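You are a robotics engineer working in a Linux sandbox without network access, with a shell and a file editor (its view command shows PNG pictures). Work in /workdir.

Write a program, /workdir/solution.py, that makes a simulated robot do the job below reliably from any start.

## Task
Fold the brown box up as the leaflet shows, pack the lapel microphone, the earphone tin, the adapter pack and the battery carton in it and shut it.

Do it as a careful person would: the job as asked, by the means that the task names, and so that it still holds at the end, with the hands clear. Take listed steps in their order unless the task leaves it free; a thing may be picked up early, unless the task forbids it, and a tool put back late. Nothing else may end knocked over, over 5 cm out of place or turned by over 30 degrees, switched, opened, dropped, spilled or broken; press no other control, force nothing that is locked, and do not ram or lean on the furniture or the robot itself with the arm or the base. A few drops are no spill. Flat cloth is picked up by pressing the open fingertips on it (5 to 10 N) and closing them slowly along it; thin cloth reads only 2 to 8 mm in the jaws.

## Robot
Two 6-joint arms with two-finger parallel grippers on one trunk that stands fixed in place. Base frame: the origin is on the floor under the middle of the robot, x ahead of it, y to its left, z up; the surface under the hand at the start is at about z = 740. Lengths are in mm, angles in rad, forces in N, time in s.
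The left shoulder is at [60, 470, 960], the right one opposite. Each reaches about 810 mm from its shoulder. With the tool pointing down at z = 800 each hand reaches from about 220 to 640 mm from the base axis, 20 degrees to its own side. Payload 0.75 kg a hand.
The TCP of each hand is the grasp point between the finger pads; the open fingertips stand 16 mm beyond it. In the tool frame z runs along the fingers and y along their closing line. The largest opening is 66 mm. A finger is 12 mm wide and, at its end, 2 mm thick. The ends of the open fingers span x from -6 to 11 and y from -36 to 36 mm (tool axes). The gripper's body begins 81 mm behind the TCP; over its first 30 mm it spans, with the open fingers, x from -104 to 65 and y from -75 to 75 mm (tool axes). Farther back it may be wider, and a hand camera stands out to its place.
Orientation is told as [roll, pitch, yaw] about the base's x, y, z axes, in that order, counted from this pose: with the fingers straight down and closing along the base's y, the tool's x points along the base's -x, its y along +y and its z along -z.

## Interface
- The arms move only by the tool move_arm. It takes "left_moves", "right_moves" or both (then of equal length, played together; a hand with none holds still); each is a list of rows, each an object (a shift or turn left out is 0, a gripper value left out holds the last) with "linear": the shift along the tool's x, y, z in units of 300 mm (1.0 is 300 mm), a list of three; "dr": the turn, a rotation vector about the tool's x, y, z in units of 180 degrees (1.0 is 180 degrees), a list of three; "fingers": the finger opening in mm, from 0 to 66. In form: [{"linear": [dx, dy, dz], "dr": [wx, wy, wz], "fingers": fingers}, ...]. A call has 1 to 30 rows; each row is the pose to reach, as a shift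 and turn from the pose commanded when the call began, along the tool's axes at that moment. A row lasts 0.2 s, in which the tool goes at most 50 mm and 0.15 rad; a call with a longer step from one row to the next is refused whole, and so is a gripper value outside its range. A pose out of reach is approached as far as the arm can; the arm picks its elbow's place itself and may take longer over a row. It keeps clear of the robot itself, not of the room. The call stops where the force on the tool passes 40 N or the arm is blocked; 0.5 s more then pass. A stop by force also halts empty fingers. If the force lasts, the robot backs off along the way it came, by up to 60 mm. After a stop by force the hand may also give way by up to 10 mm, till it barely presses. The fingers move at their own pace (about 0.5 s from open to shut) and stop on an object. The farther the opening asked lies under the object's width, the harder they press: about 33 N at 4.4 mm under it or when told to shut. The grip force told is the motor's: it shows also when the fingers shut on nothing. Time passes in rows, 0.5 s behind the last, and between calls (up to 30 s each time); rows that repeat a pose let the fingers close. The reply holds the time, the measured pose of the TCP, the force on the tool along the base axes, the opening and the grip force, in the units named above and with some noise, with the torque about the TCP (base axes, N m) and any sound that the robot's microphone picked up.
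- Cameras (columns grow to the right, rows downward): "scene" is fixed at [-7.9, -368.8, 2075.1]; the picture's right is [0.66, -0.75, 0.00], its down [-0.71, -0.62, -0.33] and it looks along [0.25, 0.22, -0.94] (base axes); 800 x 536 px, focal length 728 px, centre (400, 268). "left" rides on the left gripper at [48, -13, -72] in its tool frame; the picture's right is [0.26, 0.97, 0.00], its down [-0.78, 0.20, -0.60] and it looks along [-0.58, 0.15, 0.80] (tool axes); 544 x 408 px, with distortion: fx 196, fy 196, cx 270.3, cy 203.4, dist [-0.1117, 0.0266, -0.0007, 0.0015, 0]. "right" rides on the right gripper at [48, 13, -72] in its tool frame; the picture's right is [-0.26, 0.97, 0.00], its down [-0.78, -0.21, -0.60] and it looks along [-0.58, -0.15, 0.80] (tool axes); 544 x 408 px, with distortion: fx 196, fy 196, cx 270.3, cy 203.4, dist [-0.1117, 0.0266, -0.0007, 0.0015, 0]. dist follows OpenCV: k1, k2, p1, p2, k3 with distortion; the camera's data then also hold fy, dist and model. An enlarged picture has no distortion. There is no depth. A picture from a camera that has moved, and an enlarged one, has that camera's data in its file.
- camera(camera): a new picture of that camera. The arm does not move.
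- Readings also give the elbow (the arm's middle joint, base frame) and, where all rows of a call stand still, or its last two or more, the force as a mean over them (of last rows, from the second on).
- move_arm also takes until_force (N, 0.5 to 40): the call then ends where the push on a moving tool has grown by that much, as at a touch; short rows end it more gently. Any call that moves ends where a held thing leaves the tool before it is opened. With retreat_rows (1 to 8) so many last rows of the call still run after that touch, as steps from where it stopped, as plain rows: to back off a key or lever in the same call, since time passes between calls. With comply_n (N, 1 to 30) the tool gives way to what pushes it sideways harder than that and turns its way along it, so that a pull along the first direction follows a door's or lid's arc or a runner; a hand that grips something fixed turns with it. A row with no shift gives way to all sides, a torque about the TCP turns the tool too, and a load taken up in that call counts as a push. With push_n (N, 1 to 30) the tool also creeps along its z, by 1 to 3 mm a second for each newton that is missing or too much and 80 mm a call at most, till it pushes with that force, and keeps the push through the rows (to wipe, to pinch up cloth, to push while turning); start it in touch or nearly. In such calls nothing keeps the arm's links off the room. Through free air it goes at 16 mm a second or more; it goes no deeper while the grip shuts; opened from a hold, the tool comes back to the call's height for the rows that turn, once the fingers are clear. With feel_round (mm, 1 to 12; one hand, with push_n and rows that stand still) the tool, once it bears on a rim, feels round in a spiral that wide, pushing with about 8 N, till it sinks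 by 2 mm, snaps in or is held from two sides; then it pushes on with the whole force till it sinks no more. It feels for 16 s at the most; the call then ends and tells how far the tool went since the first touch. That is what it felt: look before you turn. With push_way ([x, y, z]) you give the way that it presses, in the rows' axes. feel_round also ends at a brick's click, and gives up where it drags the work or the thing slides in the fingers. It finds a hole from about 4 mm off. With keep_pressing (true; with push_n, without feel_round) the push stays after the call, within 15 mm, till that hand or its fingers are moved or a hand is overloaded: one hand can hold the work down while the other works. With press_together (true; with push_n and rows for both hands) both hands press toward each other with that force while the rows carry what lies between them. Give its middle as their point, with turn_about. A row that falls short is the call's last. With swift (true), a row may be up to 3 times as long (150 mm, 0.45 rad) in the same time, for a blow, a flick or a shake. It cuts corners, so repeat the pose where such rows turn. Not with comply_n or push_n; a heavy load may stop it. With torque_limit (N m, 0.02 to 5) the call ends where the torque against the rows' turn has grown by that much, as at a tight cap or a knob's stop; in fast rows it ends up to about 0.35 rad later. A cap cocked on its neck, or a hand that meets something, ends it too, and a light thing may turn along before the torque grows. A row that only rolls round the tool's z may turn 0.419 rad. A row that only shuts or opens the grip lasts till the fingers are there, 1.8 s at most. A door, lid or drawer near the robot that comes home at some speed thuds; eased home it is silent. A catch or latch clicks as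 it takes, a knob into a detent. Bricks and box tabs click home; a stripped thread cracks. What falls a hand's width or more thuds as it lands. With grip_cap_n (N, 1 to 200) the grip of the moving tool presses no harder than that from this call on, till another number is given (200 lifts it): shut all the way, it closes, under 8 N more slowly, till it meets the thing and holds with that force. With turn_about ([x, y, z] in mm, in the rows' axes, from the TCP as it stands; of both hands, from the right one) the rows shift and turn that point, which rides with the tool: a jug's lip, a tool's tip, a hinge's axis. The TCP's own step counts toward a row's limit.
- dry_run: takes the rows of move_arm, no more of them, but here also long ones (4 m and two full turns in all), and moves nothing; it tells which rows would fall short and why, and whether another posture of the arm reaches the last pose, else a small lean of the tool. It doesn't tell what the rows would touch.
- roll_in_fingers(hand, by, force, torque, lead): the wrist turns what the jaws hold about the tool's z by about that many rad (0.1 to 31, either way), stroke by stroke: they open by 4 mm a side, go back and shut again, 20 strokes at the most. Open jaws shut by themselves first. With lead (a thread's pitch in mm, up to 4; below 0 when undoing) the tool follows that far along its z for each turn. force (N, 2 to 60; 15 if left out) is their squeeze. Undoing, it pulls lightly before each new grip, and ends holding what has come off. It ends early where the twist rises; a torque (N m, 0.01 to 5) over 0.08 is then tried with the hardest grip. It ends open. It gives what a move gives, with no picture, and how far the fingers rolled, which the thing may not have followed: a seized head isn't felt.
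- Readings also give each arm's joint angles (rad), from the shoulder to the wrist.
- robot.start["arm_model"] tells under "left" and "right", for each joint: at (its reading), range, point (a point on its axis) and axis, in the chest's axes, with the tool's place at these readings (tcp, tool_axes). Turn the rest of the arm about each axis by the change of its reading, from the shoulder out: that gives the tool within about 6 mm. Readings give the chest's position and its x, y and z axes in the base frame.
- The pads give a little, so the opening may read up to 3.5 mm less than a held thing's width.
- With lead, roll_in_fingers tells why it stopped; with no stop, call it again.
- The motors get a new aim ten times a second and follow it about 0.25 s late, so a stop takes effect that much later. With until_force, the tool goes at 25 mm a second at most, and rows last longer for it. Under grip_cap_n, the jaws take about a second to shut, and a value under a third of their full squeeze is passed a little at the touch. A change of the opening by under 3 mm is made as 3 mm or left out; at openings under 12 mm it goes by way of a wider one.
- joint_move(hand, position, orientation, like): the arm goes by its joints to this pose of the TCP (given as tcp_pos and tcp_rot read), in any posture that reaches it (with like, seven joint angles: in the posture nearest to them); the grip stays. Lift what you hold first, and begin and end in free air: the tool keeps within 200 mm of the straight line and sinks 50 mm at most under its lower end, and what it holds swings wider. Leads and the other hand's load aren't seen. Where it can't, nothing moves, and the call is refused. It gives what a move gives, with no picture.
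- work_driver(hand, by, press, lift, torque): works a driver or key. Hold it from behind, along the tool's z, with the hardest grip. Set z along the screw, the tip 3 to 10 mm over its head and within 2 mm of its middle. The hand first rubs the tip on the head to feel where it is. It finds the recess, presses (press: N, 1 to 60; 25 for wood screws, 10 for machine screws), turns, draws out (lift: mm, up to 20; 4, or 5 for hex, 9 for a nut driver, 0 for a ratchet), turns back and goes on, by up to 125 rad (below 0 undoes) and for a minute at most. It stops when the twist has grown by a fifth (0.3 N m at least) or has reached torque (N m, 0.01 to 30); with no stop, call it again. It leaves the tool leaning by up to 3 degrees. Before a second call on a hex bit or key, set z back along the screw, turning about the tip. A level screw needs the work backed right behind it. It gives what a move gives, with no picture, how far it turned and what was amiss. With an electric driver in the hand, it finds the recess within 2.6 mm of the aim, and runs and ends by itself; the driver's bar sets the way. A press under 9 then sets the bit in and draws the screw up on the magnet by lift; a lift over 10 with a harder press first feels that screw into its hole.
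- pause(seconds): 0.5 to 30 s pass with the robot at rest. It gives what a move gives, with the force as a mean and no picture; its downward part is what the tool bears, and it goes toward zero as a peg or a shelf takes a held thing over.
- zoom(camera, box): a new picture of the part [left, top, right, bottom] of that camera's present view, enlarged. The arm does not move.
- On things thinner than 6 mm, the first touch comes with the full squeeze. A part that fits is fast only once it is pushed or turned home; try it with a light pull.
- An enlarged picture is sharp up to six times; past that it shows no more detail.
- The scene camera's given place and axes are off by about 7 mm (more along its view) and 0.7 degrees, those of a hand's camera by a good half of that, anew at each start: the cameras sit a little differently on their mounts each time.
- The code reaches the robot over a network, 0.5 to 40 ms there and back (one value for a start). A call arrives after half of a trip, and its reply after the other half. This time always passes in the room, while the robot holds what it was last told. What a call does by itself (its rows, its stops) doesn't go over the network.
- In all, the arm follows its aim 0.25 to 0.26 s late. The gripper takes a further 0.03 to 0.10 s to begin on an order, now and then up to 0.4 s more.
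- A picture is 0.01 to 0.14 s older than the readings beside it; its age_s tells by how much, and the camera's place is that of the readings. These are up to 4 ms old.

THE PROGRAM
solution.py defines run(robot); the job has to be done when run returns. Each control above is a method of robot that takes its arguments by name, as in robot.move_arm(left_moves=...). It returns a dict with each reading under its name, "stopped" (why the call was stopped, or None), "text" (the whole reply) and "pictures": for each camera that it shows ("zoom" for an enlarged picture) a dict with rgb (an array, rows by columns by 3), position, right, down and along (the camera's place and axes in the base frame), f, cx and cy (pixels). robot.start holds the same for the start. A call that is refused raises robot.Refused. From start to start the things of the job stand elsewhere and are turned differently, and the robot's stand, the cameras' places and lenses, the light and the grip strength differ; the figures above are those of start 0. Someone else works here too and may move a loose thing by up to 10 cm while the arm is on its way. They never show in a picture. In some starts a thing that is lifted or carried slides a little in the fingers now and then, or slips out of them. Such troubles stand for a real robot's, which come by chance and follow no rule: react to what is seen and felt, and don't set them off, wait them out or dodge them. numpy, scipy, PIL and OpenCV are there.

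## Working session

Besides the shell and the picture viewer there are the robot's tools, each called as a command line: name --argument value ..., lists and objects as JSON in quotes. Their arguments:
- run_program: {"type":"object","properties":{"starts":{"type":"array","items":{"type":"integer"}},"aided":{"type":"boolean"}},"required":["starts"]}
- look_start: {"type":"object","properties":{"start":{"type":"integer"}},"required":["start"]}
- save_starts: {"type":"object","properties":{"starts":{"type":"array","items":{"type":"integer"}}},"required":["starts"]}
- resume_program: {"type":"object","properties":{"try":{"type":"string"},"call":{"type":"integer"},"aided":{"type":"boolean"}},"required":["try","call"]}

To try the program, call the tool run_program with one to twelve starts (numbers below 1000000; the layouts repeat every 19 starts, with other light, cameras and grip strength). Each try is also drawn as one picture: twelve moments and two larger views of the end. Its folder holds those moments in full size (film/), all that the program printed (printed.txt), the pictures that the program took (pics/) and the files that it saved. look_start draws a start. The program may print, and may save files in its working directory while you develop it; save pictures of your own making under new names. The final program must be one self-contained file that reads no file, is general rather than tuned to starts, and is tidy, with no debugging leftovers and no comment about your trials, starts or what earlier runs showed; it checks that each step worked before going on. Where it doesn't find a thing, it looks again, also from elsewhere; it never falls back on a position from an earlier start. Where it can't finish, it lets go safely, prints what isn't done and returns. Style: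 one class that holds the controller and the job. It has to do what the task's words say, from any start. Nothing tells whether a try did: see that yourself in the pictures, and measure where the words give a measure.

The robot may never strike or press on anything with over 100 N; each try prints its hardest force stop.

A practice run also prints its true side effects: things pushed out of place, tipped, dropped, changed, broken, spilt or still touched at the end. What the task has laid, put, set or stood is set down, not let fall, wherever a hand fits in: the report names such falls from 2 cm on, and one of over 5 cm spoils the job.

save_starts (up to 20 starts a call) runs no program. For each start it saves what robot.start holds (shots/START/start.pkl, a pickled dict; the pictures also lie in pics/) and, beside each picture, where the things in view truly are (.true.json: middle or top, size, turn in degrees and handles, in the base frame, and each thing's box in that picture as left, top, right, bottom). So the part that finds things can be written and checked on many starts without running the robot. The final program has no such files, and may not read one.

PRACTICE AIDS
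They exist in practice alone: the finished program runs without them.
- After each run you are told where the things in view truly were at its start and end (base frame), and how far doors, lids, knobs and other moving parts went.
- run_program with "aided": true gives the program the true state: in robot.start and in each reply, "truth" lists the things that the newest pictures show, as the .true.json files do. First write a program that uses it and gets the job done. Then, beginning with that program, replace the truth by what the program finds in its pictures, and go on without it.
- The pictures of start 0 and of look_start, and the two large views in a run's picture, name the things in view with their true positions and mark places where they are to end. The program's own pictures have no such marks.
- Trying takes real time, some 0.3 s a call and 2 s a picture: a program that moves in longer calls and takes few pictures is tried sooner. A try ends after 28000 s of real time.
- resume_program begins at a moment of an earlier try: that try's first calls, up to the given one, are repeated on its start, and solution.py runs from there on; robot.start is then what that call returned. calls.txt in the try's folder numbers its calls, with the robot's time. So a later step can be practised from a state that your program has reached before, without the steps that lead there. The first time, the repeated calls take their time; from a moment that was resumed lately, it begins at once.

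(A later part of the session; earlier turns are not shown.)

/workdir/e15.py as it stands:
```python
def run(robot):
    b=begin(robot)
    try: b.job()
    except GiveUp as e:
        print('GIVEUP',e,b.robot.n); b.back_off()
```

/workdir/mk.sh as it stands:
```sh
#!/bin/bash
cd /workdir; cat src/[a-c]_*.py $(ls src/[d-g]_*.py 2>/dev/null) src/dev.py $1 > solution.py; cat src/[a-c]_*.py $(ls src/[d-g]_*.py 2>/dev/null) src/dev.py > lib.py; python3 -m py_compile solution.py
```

```bash
cd /workdir && cat src/d_fold.py
```

```text
    # -------- holding the blank

    def crease(self, panel, along=0.0):
        """A crease's frame in the room, as the panel it hangs on stands now."""
        return self.box @ folded(self.angle)[PANELS[panel][0]] @ crease_of(panel) @ shift([0, along, 0])

    def room(self, tip):
        """How far a hand's body is from the table, the robot's stand and the leaflet, which leans back."""
        x, y, z = carry(tip, HAND).T
        foot, slope = self.leaflet
        return min((z - TABLE).min(), np.maximum(x - STAND[0], z - STAND[1]).min(), (foot + slope * y + 0.55 * (z - TABLE) - x).min())

    def easiest(self, hand, plan, choices):
        """The first choice for which the arm goes comfortably and clear through all the plan's poses."""
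        margins = []
        for choice in choices:
            margins.append(min(min(ease(hand, T), self.room(T) - 10) for T in plan(choice)))
            if margins[-1] >= 0:
                break
        print("  easiest", hand, choices[int(np.argmax(margins))], np.round(max(margins), 1))
        return choices[int(np.argmax(margins))]

    def on_card(self, x, y, lean, heading, roll=0, z=CARD):
        """Pose with the lowest corner of the shut fingertips at a place of the box frame."""
        R = aim(lean, heading, heading + roll)
        return self.box @ pose(R, [x, y, z]) @ shift([HALF_TIP, 2, 0] * np.clip(10 * R[2], -1, 1))

    def press(self, force, **tips):
        """Sets shut fingertips down on the card and presses it on the table."""
        self.swing(fingers={h: 0 for h in tips}, **{h: shift([0, 0, 110]) @ T for h, T in tips.items()})
        self.check_box()
        self.glide(**{h: shift([0, 0, 10]) @ T for h, T in tips.items()})
        self.glide(speed=25, **tips)
        self.lean_on(**{h: [0, 0, -force] for h in tips})
        self.check_box()

    def hold(self, hand, x, y, lean, heading, roll=0, force=12):
        """One hand holds the box down while the other works."""
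        def plan(style):
            return [shift([0, 0, z]) @ self.on_card(x, y, *style, roll) for z in (0, 110)]

        styles = [(lean + more, heading - turn * np.sign(heading)) for more in (0, 2, 4, 6) for turn in (0, 8)]
        self.press(force, **{hand: plan(self.easiest(hand, plan, styles))[0]})
        self.holder = hand

    def let_go(self, *hands):
        """Lifts hands off the box, once the others are out of the way, and parks them."""
        for other in set(HANDS) - set(hands):
            self.park(other)
        self.holder = None
        self.lean_on(**{h: [0, 0, 0] for h in hands})
        self.glide(**{h: shift([0, 0, 110]) @ self.target(h) for h in hands})
        self.park()

    def park(self, *hands):
        self.swing(**{h: PARKED[h] for h in hands or HANDS})

    def slide(self, goal, weight):
        """Slides the box to a pose with one hand on its lid and one on its floor, each pressing with `weight` N."""
        motion, tips = goal @ inv(self.box), {}
        for hand, x, y, heading, roll in [("left", 0, 250, -45, 0), ("right", -30, -10, 75, 180)]:
            def plan(lean):
                return [shift([0, 0, z]) @ M @ self.on_card(x, y, lean, heading, roll) for M in (np.eye(4), motion) for z in (0, 110)]

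            tips[hand] = plan(self.easiest(hand, plan, range(12, 40, 3)))[0]
        self.press(weight, **tips)
        tips = {h: shift((self.tip(h) - T)[:3, 3] * [1, 1, 0]) @ T for h, T in tips.items()}
        self.lean_on(**{h: 3 * unit((motion @ T - T)[:3, 3] + 1e-6) + [0, 0, -weight] for h, T in tips.items()})
        self.glide(speed=40, **{h: [blend(self.box, goal, f) @ inv(self.box) @ T for f in (0.5, 1)] for h, T in tips.items()})
        for _ in range(5):
            self.note("left", f"slid {self.push['left'].round()}"), self.note("right", f"slid {self.push['right'].round()}")
            if max(np.linalg.norm((self.tip(h) - self.target(h))[:2, 3]) for h in HANDS) < 2.5:
                break
            self.lean_on(**{h: [*self.firmer(h, weight + 8, [1, 1, 0])[:2], -weight] for h in HANDS})
        self.box = goal
        self.let_go(*HANDS)

    # -------- folding

    def jaws(self, frame, side, tilt, skew):
        """Tool axes with the jaws across a crease: `side` (1 or -1) says which finger is the outer
        one, `tilt` leans the fingers toward the free edge and `skew` along the crease (degrees)."""
        upright = np.column_stack([[0, side, 0], [side, 0, 0], [0, 0, -1]])
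        return frame[:3, :3] @ ry(-np.radians(tilt)) @ rx(np.radians(skew)) @ upright

    def finger_at(self, frame, side, tilt, skew, out, up, offset):
        """Pose with the lower corner of a fingertip, `offset` mm outward of the jaws' middle, at a
        place across a crease."""
        R = self.jaws(frame, side, tilt, skew)
        return pose(R, carry(frame, [out, 0, up])) @ shift([np.sign(R[2, 0]) * HALF_TIP * min(abs(skew) / 3, 1), -side * offset, 0])

    def astride(self, frame, side, skew, inner, outer):
        """Pose and opening with the inner and the outer fingertip at places (out, up) across a crease."""
        out, up = np.subtract(outer, inner)
        opening = np.hypot(out, up)
        return self.finger_at(frame, side, np.degrees(np.arctan2(up, out)), skew, *inner, -opening / 2), opening

    def prise(self, hand, frame, width, squeeze, upto=37, back=12.5, inward=5, clinch=0):
        """Raises a flat panel: one fingertip presses behind the crease, the other grips the panel's
        edge, and the hand rolls over the first; `clinch` is a harder squeeze for the end. Tells
        whether the edge stayed in the jaws."""
        def rolled(angle, style):
            side, first, last = style
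            a = np.radians(angle)
            edge = (width * np.cos(a), width * np.sin(a) - CARD / 2 + 0.3) if angle else (66 - back, -CARD / 2 + 0.3)
            return self.astride(frame, side, first + (last - first) * angle / upto, (-back, CARD / 2), edge)[0]

        skews = range(-40, 41, 10)
        styles = sorted(((side, a, b) for side in (1, -1) for a in skews for b in skews),
                        key=lambda k: 2 * abs(k[1]) + abs(k[1] - k[2]) + 8 * self.turned_in(hand, rolled(0, (k[0], 0, 0))))
        style = self.easiest(hand, lambda k: [shift([0, 0, 70]) @ rolled(0, k)] + [rolled(a, k) for a in np.linspace(0, upto, 6)], styles)
        start, poses = rolled(0, style), [rolled(a, style) for a in np.arange(upto, 0, -4)[::-1]]
        toward_shoulder = frame[:2, 0] @ unit(start[:2, 3] - SHOULDER[hand][:2]) > 0.3     # such a roll takes weight off the fingertip
        self.swing(fingers={hand: 66}, **{hand: shift([0, 0, 70]) @ start})
        self.glide(**{hand: shift([0, 0, 9]) @ start})
        self.glide(speed=15, **{hand: shift([0, 0, 3]) @ start})
        self.settle(hand)
        self.glide(speed=15, **{hand: start})
        self.lean_on(**{hand: [0, 0, -12]})
        self.grip(hand, width - 14, squeeze)
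        self.lean_on(**{hand: [0, 0, -16] - inward * frame[:3, 0]})
        self.note(hand, f"shut {self.reply[hand + '_wrist_force']}", frame)
        self.glide(speed=30, push={hand: [self.push[hand] - [0, 0, 6 * toward_shoulder]] * (len(poses) - 1) + [self.push[hand]]}, **{hand: poses})
        self.note(hand, f"rolled {self.reply[hand + '_wrist_force']}", frame)
        if clinch:
            self.grip(hand, width - 14, clinch)
            self.note(hand, "clinched", frame)
        self.wait(7)
        opening = self.reply[hand + "_gripper_width"]
        self.send({hand: [self.wanted[hand]] * 2}, {hand: min(opening + 7, 66)}, {hand: [[0, 0, -5], [0, 0, 0]]})
        self.note(hand, "open", frame)
        self.glide(**{hand: shift([0, 0, 80]) @ self.target(hand)})
        self.grip(hand, 66)
        return opening > width - 12

    def turned_in(self, hand, tip):
        """How much a hand's small camera faces away from its own shoulder, from -1 to 1."""
        return tip[:3, 0] @ unit(tip[:3, 3] - SHOULDER[hand])

    def standing(self, panel, angles):
        """A panel's frame in the room (as its crease's, but turned with it) if some folds were at these angles."""
        return self.box @ folded({**self.angle, **angles})[panel] @ crease_of(panel)

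    def behind(self, panel, angles, R, finger, out, along):
        """Where the tip of a finger (1 or -1) is when it lies `out` and `along` from a panel's
        crease and the finger touches the panel's outside; R holds the tool's axes."""
        frame = self.standing(panel, angles)
        points = (FINGER * [1, finger, 1]) @ R.T @ frame[:3, :3] + [out, along, 0]
        corners = carry(inv(crease_of(panel)), [(x, y, 0) for x, y in PANELS[panel][3]])
        over = (points[:, 0] <= corners[:, 0].max()) & (points[:, 1] >= corners[:, 1].min()) & (points[:, 1] <= corners[:, 1].max())
        return carry(frame, [out, along, -CARD / 2 - points[over, 2].max(initial=0)])

    def wait(self, seconds):
        self.take(self.robot.pause(seconds=seconds))

    def under(self, crease, panel, angles, R, finger, overlap):
        """Where the tip of a finger (1 or -1) is when it touches a raised panel from outside,
        `overlap` mm from the free edge; R holds the tool's axes."""
        root, _, edge = face = carry(inv(crease) @ self.standing(panel, angles), [[f * width_of(panel), 0, -CARD / 2] for f in (0, 0.5, 1)])
        points = (FINGER * [1, finger, 1]) @ R.T @ crease[:3, :3]
        low = max(edge[2] - overlap * (1 if edge[0] > root[0] else unit(edge - root)[2]), 1.0)
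        up = low - points[:, 2].min()
        points = points[up + points[:, 2] < max(edge[2], low) + 1.5]
        return carry(crease, [(np.interp(up + points[:, 2], face[:, 2], face[:, 0]) - points[:, 0]).max(), 0, up])

    def hook(self, hand, crease, panel, stages, styles, seconds, force=11):
        """Gets the outer fingertip under a raised panel's edge, takes the panel through stages of
        fold angles, holds it at the last and lets it come back."""
        gap = carry(inv(crease) @ self.standing(panel, stages[0]), [width_of(panel), 0, -CARD / 2])[2]

        def hooked(stage, style):
            side, first, skew = style
            R = self.jaws(crease, side, np.interp(sum(stage.values()), [30, 90], [first, -15]), skew)
            overlap = np.interp(sum(stage.values()), [30, 65], [min(gap - 1, 16), 16])
            return pose(R, self.under(crease, panel, stage, R, side, overlap)) @ shift([0, -33 * side, 0])

        def path(style):
            poses = [hooked(stage, style) for stage in stages]
            beside = shift(9 * crease[:3, 0]) @ poses[0]
            bite = [shift(-d * crease[:3, 0]) @ T for d, T in zip((2, 2.5, 2), poses)]
            return [shift([0, 0, 80]) @ beside, beside] + bite + poses[3:]

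        above, beside, *poses = path(self.easiest(hand, path, styles))
        self.swing(fingers={hand: 66}, **{hand: above})
        self.glide(**{hand: shift([0, 0, 5]) @ beside})
        self.glide(speed=15, **{hand: beside})
        self.settle(hand, tries=2)
        self.note(hand, "beside", crease)
        self.frame = crease
        self.follow(hand, poses)
        self.insist(hand, force, 2.0, 5)
        self.wait(seconds)
        self.note(hand, "held", crease)
        back = [T for T, stage in zip(poses, stages) if sum(stage.values()) > 0.45 * sum(stages[-1].values())][::-1]
        self.glide(speed=60, push={hand: [0, 0, 0]}, **{hand: back + [shift(8 * crease[:3, 0]) @ back[-1]]})
        self.note(hand, "back", crease)
        self.glide(**{hand: shift([0, 0, 80]) @ self.target(hand)})

    def fold_over(self, panel, along, upto, styles):
        """Takes a raised panel so far over that it comes back to the angle wanted."""
        start = self.angle[panel] if self.angle[panel] > 36 else 13.0
        stages = [{panel: a} for a in (start, start + 10, *np.arange(upto, start + 18, -16)[::-1])]
        self.hook("left", self.crease(panel, along), panel, stages, styles, 8, 22)
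        self.angle[panel] = 0.63 * (upto - 9)

    def fold_ear(self, end, which, upto=146):
        """Sweeps an ear in with the outer fingertip, then takes it on with the inner one and
        squeezes it toward its side."""
        panel, side, hand = f"{end} {which} ear", end + " side", "right" if which == "front" else "left"
        wall, start, outer = self.standing(side, {}), self.angle[panel], ENDS[end] * -MIRROR[hand]
        up = np.sign(self.crease(panel)[2, 1])
        outward, away = self.crease(side)[:3, 0], self.crease(panel)[:3, 0]

        def sweeping(angle, style):
            """Low at first and rising, or the side would lean in and the ear dig into the card under it."""
            R = self.jaws(self.crease(side), outer, *style)
            height = max(-15, 44 * np.sin(np.radians(style[0])) - 16) + np.interp(angle, [0, 50], [0, 9])
            return pose(R, self.behind(panel, {panel: angle}, R, outer, 42, up * height)) @ shift([0, -22 * outer, 0])

        def squeezing(angle, style):
            """The hand's pose and opening."""
            R = self.jaws(self.crease(side), outer, *style)
            inner = self.behind(panel, {panel: angle}, R, -outer, 40, -7 * up)
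            to_wall = (inner - self.behind(side, {}, R, outer, 22, 0)) @ wall[:3, 2] / -(outer * R[:, 1] @ wall[:3, 2])
            opening = np.clip(to_wall + np.interp(angle, [100, 125], [14, 0]), 0, 66)
            return pose(R, inner) @ shift([0, outer * opening / 2, 0]), opening

        styles = [(tilt, -outer * skew) for tilt in (0, 6, 12, 18, 24, 30) for skew in (28, 34, 40)]
        first = self.easiest(hand, lambda k: [shift([0, 0, 70] + 16 * outward) @ sweeping(start, k), sweeping(45, k), sweeping(100, k)], styles)
        second = self.easiest(hand, lambda k: [squeezing(a, k)[0] for a in (35, 90, upto)], styles)
        beside = shift(16 * outward) @ sweeping(start, first)
        self.swing(fingers={hand: 44}, **{hand: shift([0, 0, 70]) @ beside})
        self.glide(**{hand: beside})
        self.settle(hand)
        self.note(hand, "behind")
        self.glide(speed=40, **{hand: [sweeping(a, first) for a in np.linspace(start, 50, 7)]})
        self.note(hand, "50")
        self.glide(speed=40, **{hand: [sweeping(a, first) for a in np.linspace(60, 100, 5)]})
        self.note(hand, "swept")
        self.check_box()
        again, opening = squeezing(35, second)
        self.glide(**{hand: [shift(35 * away) @ sweeping(60, first)]})
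        self.glide(fingers={hand: opening}, **{hand: [shift(25 * away) @ again, again]})
        self.note(hand, "again")
        poses, openings = zip(*[squeezing(a, second) for a in np.linspace(40, upto, 12)])
        self.glide(speed=40, fingers={hand: openings}, **{hand: list(poses)})
        self.note(hand, f"squeezed {openings[-1]:.1f}")
        self.wait(10)
        self.note(hand, "held")
        poses, openings = zip(*[squeezing(a, second) for a in np.linspace(upto - 12, 65, 6)])
        self.glide(speed=60, fingers={hand: openings}, **{hand: list(poses)})
        self.note(hand, "back")
        self.glide(**{hand: shift([0, 0, 70]) @ self.target(hand)})
        self.angle[panel] = 86.0

    def either_way(self, hand, frame, skews):
        """Ways to set the jaws across a crease, first those with the small camera toward the shoulder."""
        sides = sorted((1, -1), key=lambda side: self.turned_in(hand, pose(self.jaws(frame, side, 0, 0), frame[:3, 3])))
        return [(side, skew) for skew in skews for side in sides]

    def feel_table(self, hand):
        """Lets the fingertips sink on the table just under them. Gives how much higher than their aim they stay."""
        self.lean_on(**{hand: [0, 0, -10]})
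        self.note(hand, "table", self.frame)
        return self.tip(hand)[2, 3] - self.target(hand)[2, 3]

    def raise_front_wall(self):
        """Takes the front wall up against the ears by its raised edge, then pushes on close above
        the wall top, so that the crease under that gives and not the one over it."""
        hand, crease, flat = "right", self.crease("front wall", -40), self.angle["front wall"] < 12
        rest = np.array([0, 1, 5] if flat else [self.angle[p] for p in FRONT])
        rising = [] if flat else [(rest, 24)]
        rising += [([a, rest[1] + b, rest[2] + b], out) for a, b, out in
                   [(10, 4, 35), (22, 6, 31), (42, 6, 24), (66, 6, 20), (90, 6, 18)] if a > rest[0] + 1]
        bending = [((90, top, 22), out) for top, out in [(20, 18), (40, 17), (60, 15), (80, 12)]]

        def pushing(stage, out, style):
            side, tilt, skew = style
            R = self.jaws(crease, side, tilt, skew)
            return pose(R, self.behind("inner wall", dict(zip(FRONT, stage)), R, side, out, -40)) @ shift([0, -33 * side, 0])

        styles = [(side, tilt, skew) for tilt in (-40, -34) for side, skew in self.either_way(hand, crease, (0, 10, -10, 20))]
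        style = self.easiest(hand, lambda k: [pushing(*stage, k) for stage in rising + bending], styles)
        poses = [pushing(*stage, style) for stage in rising + bending]
        beside = self.finger_at(crease, *style, 113, 4, 33) if flat else shift(24 * crease[:3, 0]) @ poses[0]
        self.swing(fingers={hand: 66}, **{hand: shift([0, 0, 60]) @ beside})
        self.glide(**{hand: shift([0, 0, 5]) @ beside})
        self.glide(speed=15, **{hand: beside})
        self.frame = crease
        if flat:
            beside = shift([0, 0, self.feel_table(hand) + 2]) @ beside
            self.glide(speed=15, push={hand: [0, 0, 0]}, **{hand: [shift([0, 0, 4]) @ beside, beside]})
            self.settle(hand, tries=3)
            self.note(hand, "beside", crease)
            self.follow(hand, [shift([0, 0, z] - inward * crease[:3, 0]) @ beside for inward, z in ((7, 0), (14, 0), (16, 5), (23, 10))])
        self.follow(hand, poses[:len(rising)])
        for T in poses[len(rising):]:
            self.follow(hand, [T], limit=22)
            self.insist(hand, 22, 4.0)
        self.wait(6)
        self.note(hand, "held", crease)
        self.glide(speed=60, push={hand: [0, 0, 0]}, **{hand: [shift([0, 0, 15] + 15 * crease[:3, 0]) @ poses[-1], shift([0, 0, 25] + 70 * crease[:3, 0]) @ poses[-1]]})
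        self.note(hand, "back", crease)
        self.angle.update(zip(FRONT, (51, 43, 13)))

    def roll_front_wall(self):
        """One fingertip rolls the inner wall over the ears while the other backs the front wall.
        An inner wall that is curled already has to clear the ears first."""
        hand, crease = "right", self.crease("front wall", -50)

        def outside(panel, angles, out):
            return carry(inv(crease) @ self.standing(panel, angles), [out, 0, -CARD / 2])[::2]

        def rolling(front, top, inner, style):
            """The hand's pose and opening. With no angle for the inner wall it keeps off that."""
            side, skew = style
            R, angles = self.jaws(crease, side, -38, skew), dict(zip(FRONT, (front, top, inner or 0)))
            if inner is None:
                return pose(R, self.behind("front wall", angles, R, side, 32, -50)) @ shift([0, -side * 33, 0]), 66
            if top + inner < 90 or front <= 70:
                return pose(R, self.behind("inner wall", angles, R, -side, 33, -50)) @ shift([0, side * 25, 0]), 50
            return self.astride(crease, side, skew, outside("inner wall", angles, np.interp(top + inner, [90, 180], [35, 31])),
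                                outside("front wall", angles, np.interp(top + inner, [90, 180], [30, 18])))

        rest = np.array([self.angle[p] for p in FRONT])
        if rest[0] > 78:
            stages = [(90, 90, 40)]
        elif rest[1:].sum() > 88:
            stages = [(a, 0, None) for a in (48, 60, 70, 80, 89)] + [(89, 60, 45), (89, 65, 55), (89, 78, 62), (89, 88, 75)]
        else:
            stages = [rest] + [np.maximum(rest, stage) for stage in ROLL if sum(stage) > rest.sum() + 8]
        style = self.easiest(hand, lambda k: [rolling(*stage, k)[0] for stage in stages], self.either_way(hand, crease, (10, 5, 0, 15, -10, 20, -20)))
        poses, openings = zip(*[rolling(*stage, style) for stage in stages])
        aside = crease[:3, 0] * (0.65 if rest[0] > 78 else 1)
        self.swing(fingers={hand: openings[0]}, **{hand: shift(32 * aside + [0, 0, 45]) @ poses[0]})
        self.glide(**{hand: shift(12 * aside) @ poses[0]})
        self.note(hand, "before", crease)
        self.frame = crease
        self.follow(hand, poses, openings)
        self.seat_tabs(hand, crease, style[0])

    def seat_tabs(self, hand, crease, side):
        """The jaws squeeze the rolled wall just above the floor, where alone its tabs don't jam on
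        their way to the slots; the inner finger then draws them down."""
        low, openings = zip(*[self.astride(crease, side, 18, (-w, 4), (1.4, 4)) for w in (27, 20, 14, 8)])
        self.glide(speed=30, fingers={hand: 28}, push={hand: [0, 0, 0]}, **{hand: shift([0, 0, 18]) @ low[0]})
        for _ in range(3):
            self.follow(hand, low[:1], openings[:1])
            self.insist(hand, 11, 1.5)
            self.follow(hand, low[1:], openings[1:])
            self.grip(hand, 0)
            self.note(hand, "shut", crease)
            for lift in (4, 8, 11):
                if self.reply[hand + "_gripper_width"] > 9.5:
                    self.glide(speed=15, **{hand: shift([0, 0, lift]) @ low[-1]})
                    self.note(hand, f"up {lift}", crease)
            for tilt in (0, 6, 12):
                if "click" not in self.sounds:
                    self.glide(speed=15, **{hand: shift([0, 0, -2]) @ self.finger_at(crease, side, tilt, 18, -3.3, 4, 0)})
                    self.note(hand, f"down {tilt}", crease)
            self.wait(3)
            self.note(hand, "held", crease)
            self.glide(speed=40, fingers={hand: 28}, push={hand: [0, 0, 0]}, **{hand: shift([0, 0, 4]) @ low[1]})
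            self.note(hand, "open", crease)
            if "click" in self.sounds:
                break
        self.angle.update({p: LOCKED[p] for p in FRONT})
        self.glide(fingers={hand: 44}, **{hand: shift([0, 0, 90]) @ low[1]})
```

```bash
cd /workdir && cat src/e_goods.py src/e_lid.py
```

```text
    # -------- the goods

    def find(self, name):
        """Looks for a thing with the scene camera and, unless that shows it clearly, with the right hand's."""
        near = self.goods[name][:3, 3] if name in self.goods else carry(self.box, [0, -220, 10])
        picture = self.look_down(np.array([near, carry(self.box, [0, 0, 10])]), 230)
        found = find_thing(picture, self.scene_camera, GOODS[name], near)
        self.find_note(name, picture, self.scene_camera, found)
        if found and found[0] < 0.8:
            self.goods[name] = found[1]
        else:
            self.study(name, found[1][:3, 3] if found else near)
            self.park()
        self.first_seen.setdefault(name, self.goods[name])

    def study(self, name, near):
        """Looks at a thing from several sides, as it may lean on something or lie on its side."""
        thing, views = GOODS[name], []
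        for distance, style in ((170, (15, 0, 0)), (130, (20, 90, 90)), (130, (25, 60, -70)), (260, (10, 0, 30))):
            if distance > 200 and len(views) > 1:
                break
            picture, camera = self.look_from("right", np.r_[near[:2], TABLE + 20], distance, style)
            found = find_thing(picture, camera, thing, near)
            self.find_note(name, picture, camera, found)
            if found:
                views.append(found)
                near = found[1][:3, 3]
        if not views:
            raise GiveUp(f"the {name} is nowhere to be seen")
        planes, start = np.concatenate([view[2] for view in views]), min(views, key=lambda view: view[0])[1]
        tips = [rx(0.6), rx(-0.6), ry(0.6), ry(-0.6), rx(np.pi / 2), ry(np.pi / 2)]
        tipped = min((fit_thing(thing, planes, start @ pose(R, [0, 0, 12]), range(6)) for R in tips), key=lambda fit: fit[0])
        flat = fit_thing(thing, planes, start, (0, 1, 5))
        self.goods[name] = flat[1] if flat[0] < tipped[0] + 0.35 else tipped[1]
        print("  study", name, round(flat[0], 2), round(tipped[0], 2), (inv(self.box) @ self.goods[name])[:3].round(2).tolist())
        self.swing(right=self.within_reach("right", shift([0, 0, 60]) @ self.target("right")))

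    def inside(self, name):
        return (abs(carry(inv(self.box), self.goods[name][:3, 3])) < [82, 76, 29]).all()

    def wall_gap(self, tip, opening):
        """How far the fingers stay from the tray's walls."""
        fingers = np.concatenate([(FINGER[::5] + [0, opening / 2, 0]) * [1, s, 1] for s in (1, -1)])
        x, y, z = carry(inv(self.box) @ tip, fingers).T
        return np.maximum(abs(np.maximum(abs(x) - 96, np.maximum(y - 88, -88 - y))) - 4, z - 51).min()

    def grasp(self, name):
        """How to take a thing as it lies to its place in the box or, if it doesn't lie flat, back to
        where it was: the fingertips' poses at both ends, and the thing's width between them."""
        thing, G = GOODS[name], self.goods[name]
        frame, width = jaws_frame(thing, G)
        if lies_flat(G):
            there = self.box @ shift([*thing.spot, CARD + thing.size[2] / 2])
        else:
            up = frame[:3, :3].T @ G[:3, 2] * np.sign(G[2, 2])
            there = pose(rotmat(unit([up[1], -up[0], 0]) * min(np.arccos(up[2]), 0.65)), self.first_seen[name][:3, 3])
            there[2, 3] += FOOT + 2 - carry(there @ inv(frame) @ G, body(thing, True))[:, 2].min()

        def ends(style):
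            lean, out, flip = style
            R = ry(-np.radians(out)) @ rx(np.radians(lean)) @ rz(flip * np.pi / 2) @ DOWN
            return [T @ pose(R, [0, 6 * np.tan(np.radians(lean)), -3]) for T in (frame, there)]

        outs = (0, 4, 8, 12, -6, 18, -12, -18) if width != thing.size[2] else (0, 15, -15, 30, -30)
        styles = [(lean, out, flip) for out in outs for lean in (*range(0, 40, 4), *range(-6, -40, -6)) for flip in (1, -1)]
        styles.sort(key=lambda k: max(2 - min(self.wall_gap(T, width + 12) for T in ends(k)), 0) // 2)
        return *ends(self.easiest("right", lambda k: [shift([0, 0, z]) @ T for T in ends(k) for z in (0, 65)], styles)), width

    def approach(self, name):
        """Brings the right hand over a thing and makes sure by its camera how that lies. Gives the grasp."""
        for _ in range(3):
            pick, _, width = self.grasp(name)
            self.swing(fingers={"right": 66}, right=self.within_reach("right", shift([0, 0, 20]) @ pick @ shift([0, 0, -75])))
            if not lies_flat(self.goods[name]):
                return self.grasp(name)
            picture, camera = self.look_now("right")
            found = find_thing(picture, camera, GOODS[name], pick[:3, 3])
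            self.find_note(name, picture, camera, found)
            if found and found[0] < 0.9:
                moved, self.goods[name] = apart(found[1], self.goods[name])[0], found[1]
                if moved < 25:
                    return self.grasp(name)
            else:
                self.swing(right=self.within_reach("right", shift([0, 0, 60]) @ self.target("right")))
                self.study(name, (found[1] if found else pick)[:3, 3])
        return self.grasp(name)

    def fetch(self, name):
        """Picks a thing up and sets it down as its grasp says, going low till it has to cross a wall."""
        def above(T, z):
            return shift([0, 0, z]) @ T

        self.set_down.discard(name)
        pick, place, width = self.approach(name)
        flat, gate = lies_flat(self.goods[name]), 110 + GOODS[name].size[1] / 2
        self.glide(fingers={"right": min(width + 18, 66)}, right=[above(pick, 65), above(pick, 24)])
        self.settle("right")
        self.glide(speed=40, right=pick)
        self.note("right", "at " + name)
        if self.tip("right")[2, 3] > pick[2, 3] + 7:
            raise Upset(f"a finger has come down on the {name}")
        self.settle("right", tries=1)
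        if abs(self.grip("right", 0, 25) - width + 1) > 6:
            raise Upset(f"the jaws have missed the {name}")
        way = [above(pick, 64), above(place, 64)]
        if flat and carry(inv(self.box), pick[:3, 3])[1] < -gate:
            before = shift((-gate - GOODS[name].spot[1]) * self.box[:3, 1]) @ place
            way = [above(pick, 28), above(before, 30), above(before, 64), way[-1]]
        self.carrying = True
        try:
            self.glide(speed=80, right=way[:-1])
            self.check_box()
            self.glide(speed=80, right=[way[-1], above(place, 14)])
            self.settle("right", tries=2)
            self.glide(speed=20, right=above(place, -1))
        except Upset:
            if self.grip("right", 0, 25) < width - 7:
                raise
            if apart(self.tip("right"), place)[0] > 18:
                self.glide(right=above(self.target("right"), max(pick[2, 3] + 64 - self.target("right")[2, 3], 0)))
                self.glide(speed=60, right=[above(pick, 64), above(pick, 1)])
                raise
        finally:
            self.carrying = False
        self.note("right", "down")
        if flat and self.reply["right_gripper_width"] > width - 7:
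            self.set_down.add(name)
        self.grip("right", min(width + 10, 66))
        self.goods[name] = place @ inv(pick) @ self.goods[name]
        self.glide(right=above(place, 75))
        self.park()

    # -------- the lid

    def lift_lid(self, upto=46):
        """Takes the near wing by its faces and lifts the lid and the back wall off the table."""
        hand = "left"

        def pinching(angle, style):
            place = carry(self.standing("near wing", {"back wall": angle}), [24, -18, 0])
            return pose(self.box[:3, :3] @ aim(*style), place)

        angles = np.linspace(self.angle["back wall"], upto, 8)
        style = self.easiest(hand, lambda k: [pinching(a, k) for a in angles], [(lean, 0, roll) for lean in (0, 6) for roll in (90, -90)])
        poses = [pinching(a, style) for a in angles]
        self.swing(fingers={hand: 30}, **{hand: shift([0, 0, 70]) @ poses[0]})
        self.glide(**{hand: poses[0]})
        self.settle(hand)
        self.grip(hand, 0, 12)
        self.note(hand, "pinched")
        for T in poses[1:]:
            self.glide(speed=60, **{hand: T})
            self.note(hand, "up")
        self.wait(5)
        self.glide(speed=60, **{hand: poses[:2:-1]})
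        self.grip(hand, 30, 12)
        self.note(hand, "open")
        self.glide(**{hand: shift([0, 0, 90]) @ poses[3]})
        self.grip(hand, 66)

    def pushing(self, panel, angles, lean, out):
        """Pose with both open fingertips on a panel's outside. A lean above 0 is the left hand's, from behind the box."""
        R = self.box[:3, :3] @ aim(lean, -90, -90 * np.sign(lean))
        return pose(R, self.behind(panel, angles, R, 1, out, 0))

    def push_lid(self, upto):
        """The left hand takes the back wall up and the lid over to an angle. Gives the poses it went through."""
        back, lid = self.angle["back wall"], self.angle["lid"]
        stages = [(a, lid) for a in np.linspace(back, 90, 6)] + [(90, a) for a in np.arange(upto, lid, -10)[::-1]]
        poses = [self.pushing("lid", {"back wall": b, "lid": a}, np.interp(a + b, [70, 154], [62, 54]), np.interp(a, [20, 64], [150, 95]))
                 for b, a in stages]
        behind = shift(-70 * poses[0][:3, 2]) @ poses[0]
        self.swing(fingers={"left": 66}, left=shift([0, 0, 70]) @ behind)
        self.glide(left=[shift([0, 0, -6]) @ T for T in (behind, poses[0])])
        self.glide(speed=80, left=poses)
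        return poses

    def back_up(self, hand, wall):
        """Sets both open fingertips against a wall's outside, so that the box can't slide that way."""
        stop = self.pushing(wall, {wall: 90}, -42 * MIRROR[hand], 34)
        away = self.crease(wall)[:3, 0]
        self.glide(fingers={hand: 66}, **{hand: [shift(35 * away + [0, 0, 60]) @ stop, shift(12 * away) @ stop]})
        self.settle(hand)
        self.glide(speed=20, **{hand: stop})
        self.note(hand, "stop")

    def shut(self):
        crease = self.crease("front wall")

        def outside(panel, angles, out):
            return carry(inv(crease) @ self.standing(panel, angles), [out, 0, -CARD / 2])[::2]

        def tucking(lid, flap, side):
            """The right hand's pose and opening with one fingertip on the lid and one on the flap."""
            angles = {"back wall": 89, "lid": lid, "flap": flap}
            return self.astride(crease, side, 0, outside("lid", angles, 144), outside("flap", angles, np.interp(lid, [70, 80], [27, 20])))

        rest = self.angle["flap"]
        stages = [(62, rest - 12), (62, rest), (62, 75), (62, 90), (62, 102), (63, 112), (67, 112), (71, 111), (75, 108), (79, 103)]
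        side = self.easiest("right", lambda k: [tucking(*stage, k)[0] for stage in stages], [k for k, _ in self.either_way("right", crease, [0])])
        poses, openings = zip(*[tucking(*stage, side) for stage in stages])
        self.swing(right=shift([0, -40, 90]) @ self.pushing("front wall", {}, -42, 34))
        self.check_box()
        self.back_up("right", "front wall")
        self.push_lid(62)
        self.note("left", "over")
        self.angle.update({"back wall": 90.0, "lid": 62.0})
        before = shift(45 * crease[:3, 0] + [0, 0, 30]) @ poses[0]
        self.glide(right=shift(50 * crease[:3, 0] + [0, 0, 50]) @ self.target("right"))
        self.swing(right=before)
        self.glide(fingers={"right": openings[0]}, right=shift([0, 0, 18]) @ poses[0])
        self.settle("right")
        self.glide(speed=30, right=poses[0])
        self.note("right", "on lid")
        self.glide(left=shift(-60 * crease[:3, 0] + [0, 0, 25]) @ self.target("left"))
        self.back_up("left", "back wall")
        self.frame = None
        self.follow("right", poses[1:6], openings[1:6], limit=8)
        self.insist("right", 8, 1.5)
        self.follow("right", poses[6:], openings[6:], limit=8)
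        pressing = [(80, -28, 38), (80.5, -22, 45), (81, -10, 52), (82, 2, 56), (84, 12, 58), (88, 12, 58), (91.5, 12, 58)]
        poses = [self.finger_at(crease, side, tilt, 0, *outside("lid", {"back wall": 89, "lid": lid}, 144), -opening / 2) for lid, tilt, opening in pressing]
        self.follow("right", poses, [opening for *_, opening in pressing], limit=8)
        self.insist("right", 12, 1.5)
        self.note("right", "pressed")
        self.wait(5)
        self.glide(left=shift(-20 * crease[:3, 0]) @ self.target("left"))
        self.angle.update({"back wall": 88.0, "lid": 92.0, "flap": 87.0})
        self.let_go(*HANDS)
```

```bash
cd /workdir && cat src/f_job.py
```

```text
    # -------- the steps

    def prise_front(self, squeeze):
        self.hold("left", -10, 48, 35, -82)
        held = self.prise("right", self.crease("wall top"), 52.8, squeeze + 2, upto=32, back=7, inward=0, clinch=24)
        self.angle["inner wall"] = 14.0 * held
        self.let_go("left")
        return held

    def prise_side(self, end, squeeze):
        panel = end + " side"
        self.hold("right", 0, -115, 35, 82)
        held = self.prise("left", self.crease(panel, 66 * ENDS[end]), width_of(panel), squeeze)
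        self.angle[panel] = 15.0 * held
        self.let_go("right")
        return held

    def fold_side(self, end):
        s = ENDS[end]
        self.hold("right", 0, -48, 35, 82, force=16)
        self.fold_over(end + " side", 66 * s, 157 + s, [(s, tilt, -s * skew) for tilt in (-24, -18, -12, -6, 0) for skew in (10, 20, 30, 40)])
        self.angle.update({f"{end} front ear": -38.0, f"{end} back ear": -38.0})
        self.let_go("right")

    def turn_ear_in(self, end, which):
        holder, s = ("left", 1) if which == "front" else ("right", -1)
        self.hold(holder, 0, 48 * s, 35, -82 * s)
        self.fold_ear(end, which)
        self.let_go(holder)

    def fold_front(self, move):
        self.hold("left", -10, 48, 35, -82, force=16)
        move()
        self.let_go("left")

    def prise_rim(self, panel, squeeze):
        along = {"near wing": -15, "far wing": 15, "flap": 0}[panel]
        self.hold("right", -20, -10, 32, 85, 180)
        held = self.prise("left", self.crease(panel, along), width_of(panel), squeeze, upto=38, back=15)
        self.angle[panel] = 15.0 * held
        self.let_go("right")
        return held

    def fold_rim(self, panel):
        spot, along, upto, skews = {"far wing": ((-15, 165), -22, 160, (-10, -20, -30, -40)),
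                                    "near wing": ((0, 160), -55, 160, (10, 20, 30, 40)),
                                    "flap": ((0, 160), 0, 100, (0, 10, -10, 20, -20))}[panel]
        self.hold("right", *spot, 35, 82, 180, force=18)
        ways = self.either_way("left", self.crease(panel, along), skews)
        self.fold_over(panel, along, upto, [(side, tilt, skew) for tilt in (-24, -18, -12) for side, skew in ways])
        self.let_go("right")

    def raise_lid(self):
        self.hold("right", -20, -10, 32, 85, 180, force=14)
        self.lift_lid(56)
        self.angle["back wall"] = 19.0
        self.let_go("right")

    def raise_back_wall(self):
        self.hold("right", -20, -10, 32, 85, 180, force=14)
        poses = self.push_lid(12)
        self.wait(4)
        self.glide(left=poses[:1:-1] + [shift([0, 60, 30]) @ poses[2]])
        self.angle["back wall"] = 37.0
        self.let_go("right")

    # -------- doing a step till it has worked

    def attempt(self, step, *outcomes):
        """One go at a step, with the box at its place, and a look at what came of it. Gives what the step gives."""
        if self.place is not None and self.astray(22, 6):
            self.bring_to(self.place)
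        self.step_note(step)
        try:
            result = step()
        except Upset as why:
            print("  upset:", why)
            result = self.back_off()
        self.see(*outcomes)
        return result

    def until(self, done, step, what, *outcomes, tries=4):
        for _ in range(tries):
            if done():
                return
            self.attempt(step, *outcomes)
        if not done():
            raise GiveUp(f"{what} didn't work")

    def astray(self, mm, degrees):
        return np.greater(apart(self.box, self.place), (mm, np.radians(degrees))).any()

    def bring_to(self, place):
        """Slides the box to a place, aiming the turn beyond it by what the fingertips may slip."""
        self.place = place
        for weight, beyond in ((7, 0.25), (10, 0.4), (13, 0.6), (14, 0.8), (14, 1), (14, 1)):
            if self.astray(12, 3.5):
                self.step_note(self.slide)
                try:
                    self.slide(place @ pose(rz(-beyond * yaw_of(self.box)), 0), weight)
                except Upset as why:
                    print("  upset:", why)
                    self.back_off()
                self.see()
        if self.astray(35, 10):
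            raise GiveUp("the box won't slide to where both hands reach it")

    def prise_up(self, panel, prise):
        """Raises a flat panel a little, squeezing harder whenever its edge has slipped out of the jaws."""
        for squeeze in (14, 16, 18):
            if self.angle[panel] > 20 or self.attempt(partial(prise, squeeze)):
                return

    def fold_up(self, panel, least, fold, prise):
        """Folds a panel till it rests at an angle, prising it anew where the finger didn't get under it."""
        for _ in range(4):
            self.attempt(fold)
            if self.angle[panel] > least:
                return
            if self.angle[panel] < 25:
                prise()
        if self.angle[panel] < least - 6:
            raise GiveUp(f"the {panel} won't stay folded")

    def back_off(self):
        """Lets go of whatever the jaws have, lifts the hands, the holding one last, and parks them.
        A finger that is caught is drawn back along itself."""
        caught = []
        for hand in sorted(HANDS, key=lambda h: h == self.holder):
            if hand == self.holder:
                self.holder = None
            opening = self.reply[hand + "_gripper_width"]
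            for opening, back in ((min(opening + 12, 66) * (opening > 1), 0), (opening, 50), (66, 50), (0, 50)):
                try:
                    self.send({hand: [self.wanted[hand]] * 3}, {hand: opening}, {hand: [0, 0, 0]})
                    out = self.target(hand) @ shift([0, 0, -back])
                    self.glide(speed=60, **{hand: [out, self.within_reach(hand, shift([0, 0, max(TABLE + 130 - out[2, 3], 0)]) @ out)]})
                    self.park(hand)
                    self.grip(hand, 66)
                    break
                except (Upset, GiveUp):
                    continue
            else:
                caught.append(hand)
        if caught:
            raise GiveUp(f"the {caught[0]} hand is caught")

    # -------- the job

    def fold_tray(self):
        angle = self.angle
        prises = {end: partial(self.prise_up, end + " side", partial(self.prise_side, end)) for end in ENDS}
        for prise in prises.values():
            prise()
        for end, prise in prises.items():
            self.fold_up(end + " side", 87, partial(self.fold_side, end), prise)
        for which in ("front", "back"):
            for end in ENDS:
                ear = f"{end} {which} ear"
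                self.until(lambda: angle[ear] > 75, partial(self.turn_ear_in, end, which), "folding the " + ear)
        prise = partial(self.prise_up, "inner wall", self.prise_front)
        prise()
        self.fold_up("front wall", 40, partial(self.fold_front, self.raise_front_wall), prise)
        self.until(lambda: angle["front wall"] > 82 and "click" in self.sounds, partial(self.fold_front, self.roll_front_wall),
                   "locking the front wall", dict(zip(FRONT, (56, 55, 25))))
        angle.update(LOCKED)
        self.seen, self.locked = dict(angle), tuple(LOCKED)

    def fold_rims(self):
        prises = {panel: partial(self.prise_up, panel, partial(self.prise_rim, panel)) for panel in ("near wing", "far wing", "flap")}
        for prise in prises.values():
            prise()
        for panel, least in (("far wing", 87), ("near wing", 87), ("flap", 48)):
            self.fold_up(panel, least, partial(self.fold_rim, panel), prises[panel])

    def fold_back_wall(self):
        self.until(lambda: self.angle["back wall"] > 12, self.raise_lid, "lifting the lid")
        self.place = None
        self.until(lambda: self.angle["back wall"] > 30, self.raise_back_wall, "raising the back wall")

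    def pack(self):
        def packed(name):
            self.find(name)
            return name in self.set_down and self.inside(name)

        for _ in range(2):
            for name in GOODS:
                self.until(partial(packed, name), partial(self.fetch, name), "packing the " + name, tries=5)

    def shut_lid(self):
        self.until(lambda: self.angle["lid"] > 85 and self.angle["back wall"] > 82, self.shut, "shutting the lid",
                   {"back wall": 50.0, "lid": 44.0, "flap": 68.0})

    def places(self):
        """Where the box is to lie for folding its tray, for folding its lid and for packing."""
        edge, (foot, slope) = self.table_edge[0], self.leaflet
        x = max(min(430, foot + 160 * slope - 185), edge + 80)
        print("edge", edge, "foot", self.leaflet, "x", x)
        return shift([x, 90, TABLE]), shift([x, -55 - max(x - 430, 0), TABLE]), shift([max(x, edge + 105), -55, TABLE])

    def job(self):
        if not any(self.find_blank() and self.calibrate() for _ in range(3)):
            raise GiveUp("the flat blank can't be made out")
        self.see()
        for place, stage in zip(self.places(), (self.fold_tray, self.fold_rims, self.fold_back_wall)):
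            self.bring_to(place)
            stage()
        self.pack()
        self.shut_lid()
```

```bash
cd /workdir && ./mk.sh e15.py && cat outs.sh
```

```text
#!/bin/bash
# outs.sh N : short account of the last N runs
cd /workdir; for d in $(ls -d runs/* | tail -${1:-1}); do echo "== $d"; python3 - $d $2 <<'Q'
import sys,re,ast
prev={}; line=''; brief=len(sys.argv)>2; steps=[]
for l in open(sys.argv[1]+'/out.txt'):
    l=l.rstrip()
    if l.startswith('STEP'): line=l[5:]; steps.append(line.split()[0])
    elif l.startswith('SEE'):
        m=re.match(r'SEE (\d+) \S+ (\[.*?\]) (\S+) (\{.*\}) \|(.*)',l); A=eval(m.group(4))
        ch={k:round(v) for k,v in A.items() if abs(v-prev.get(k,0))>3}; prev=A
        if not brief or 'misfit' in m.group(5) or 'xy' in m.group(5) or line.endswith('_16',0,len(line.split()[0]) if line else 0) or (len(steps)>1 and steps[-1] in steps[:-1] and steps[-1]!='slide') or steps[-1:]==['shut']: print(' ',line,'->',*re.sub(r'[.\[\]]','',m.group(2)).split(),m.group(3),ch or '',m.group(5).strip())
        line=''
    elif 'easiest' in l:
        if float(l.split()[-1])<-3: print('   ',l.strip())
    elif l.startswith('  find'):
        w=l.split()
        if 'TRUE' in l or 'None' in l or float(w[5])>1.6: print('  ',l)
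    elif l.startswith(('left','right','blank','{','SOUND','scene fit True','scene [0.','edge')) and 'thud' not in l or not l: pass
    elif l.startswith('cal rms'): print('   ',l[:13],l[l.index('box'):])
    elif l.startswith('  upset') and 'force' in l: pass
    elif l.startswith('STOP'): print('   ',steps[-1:],l[:60])
    else: print('   ',l[:160])
print('  steps',len(steps),'slides',steps.count('slide'))
Q
done | tr -d "'" | sed 's/np.float64//g'
```

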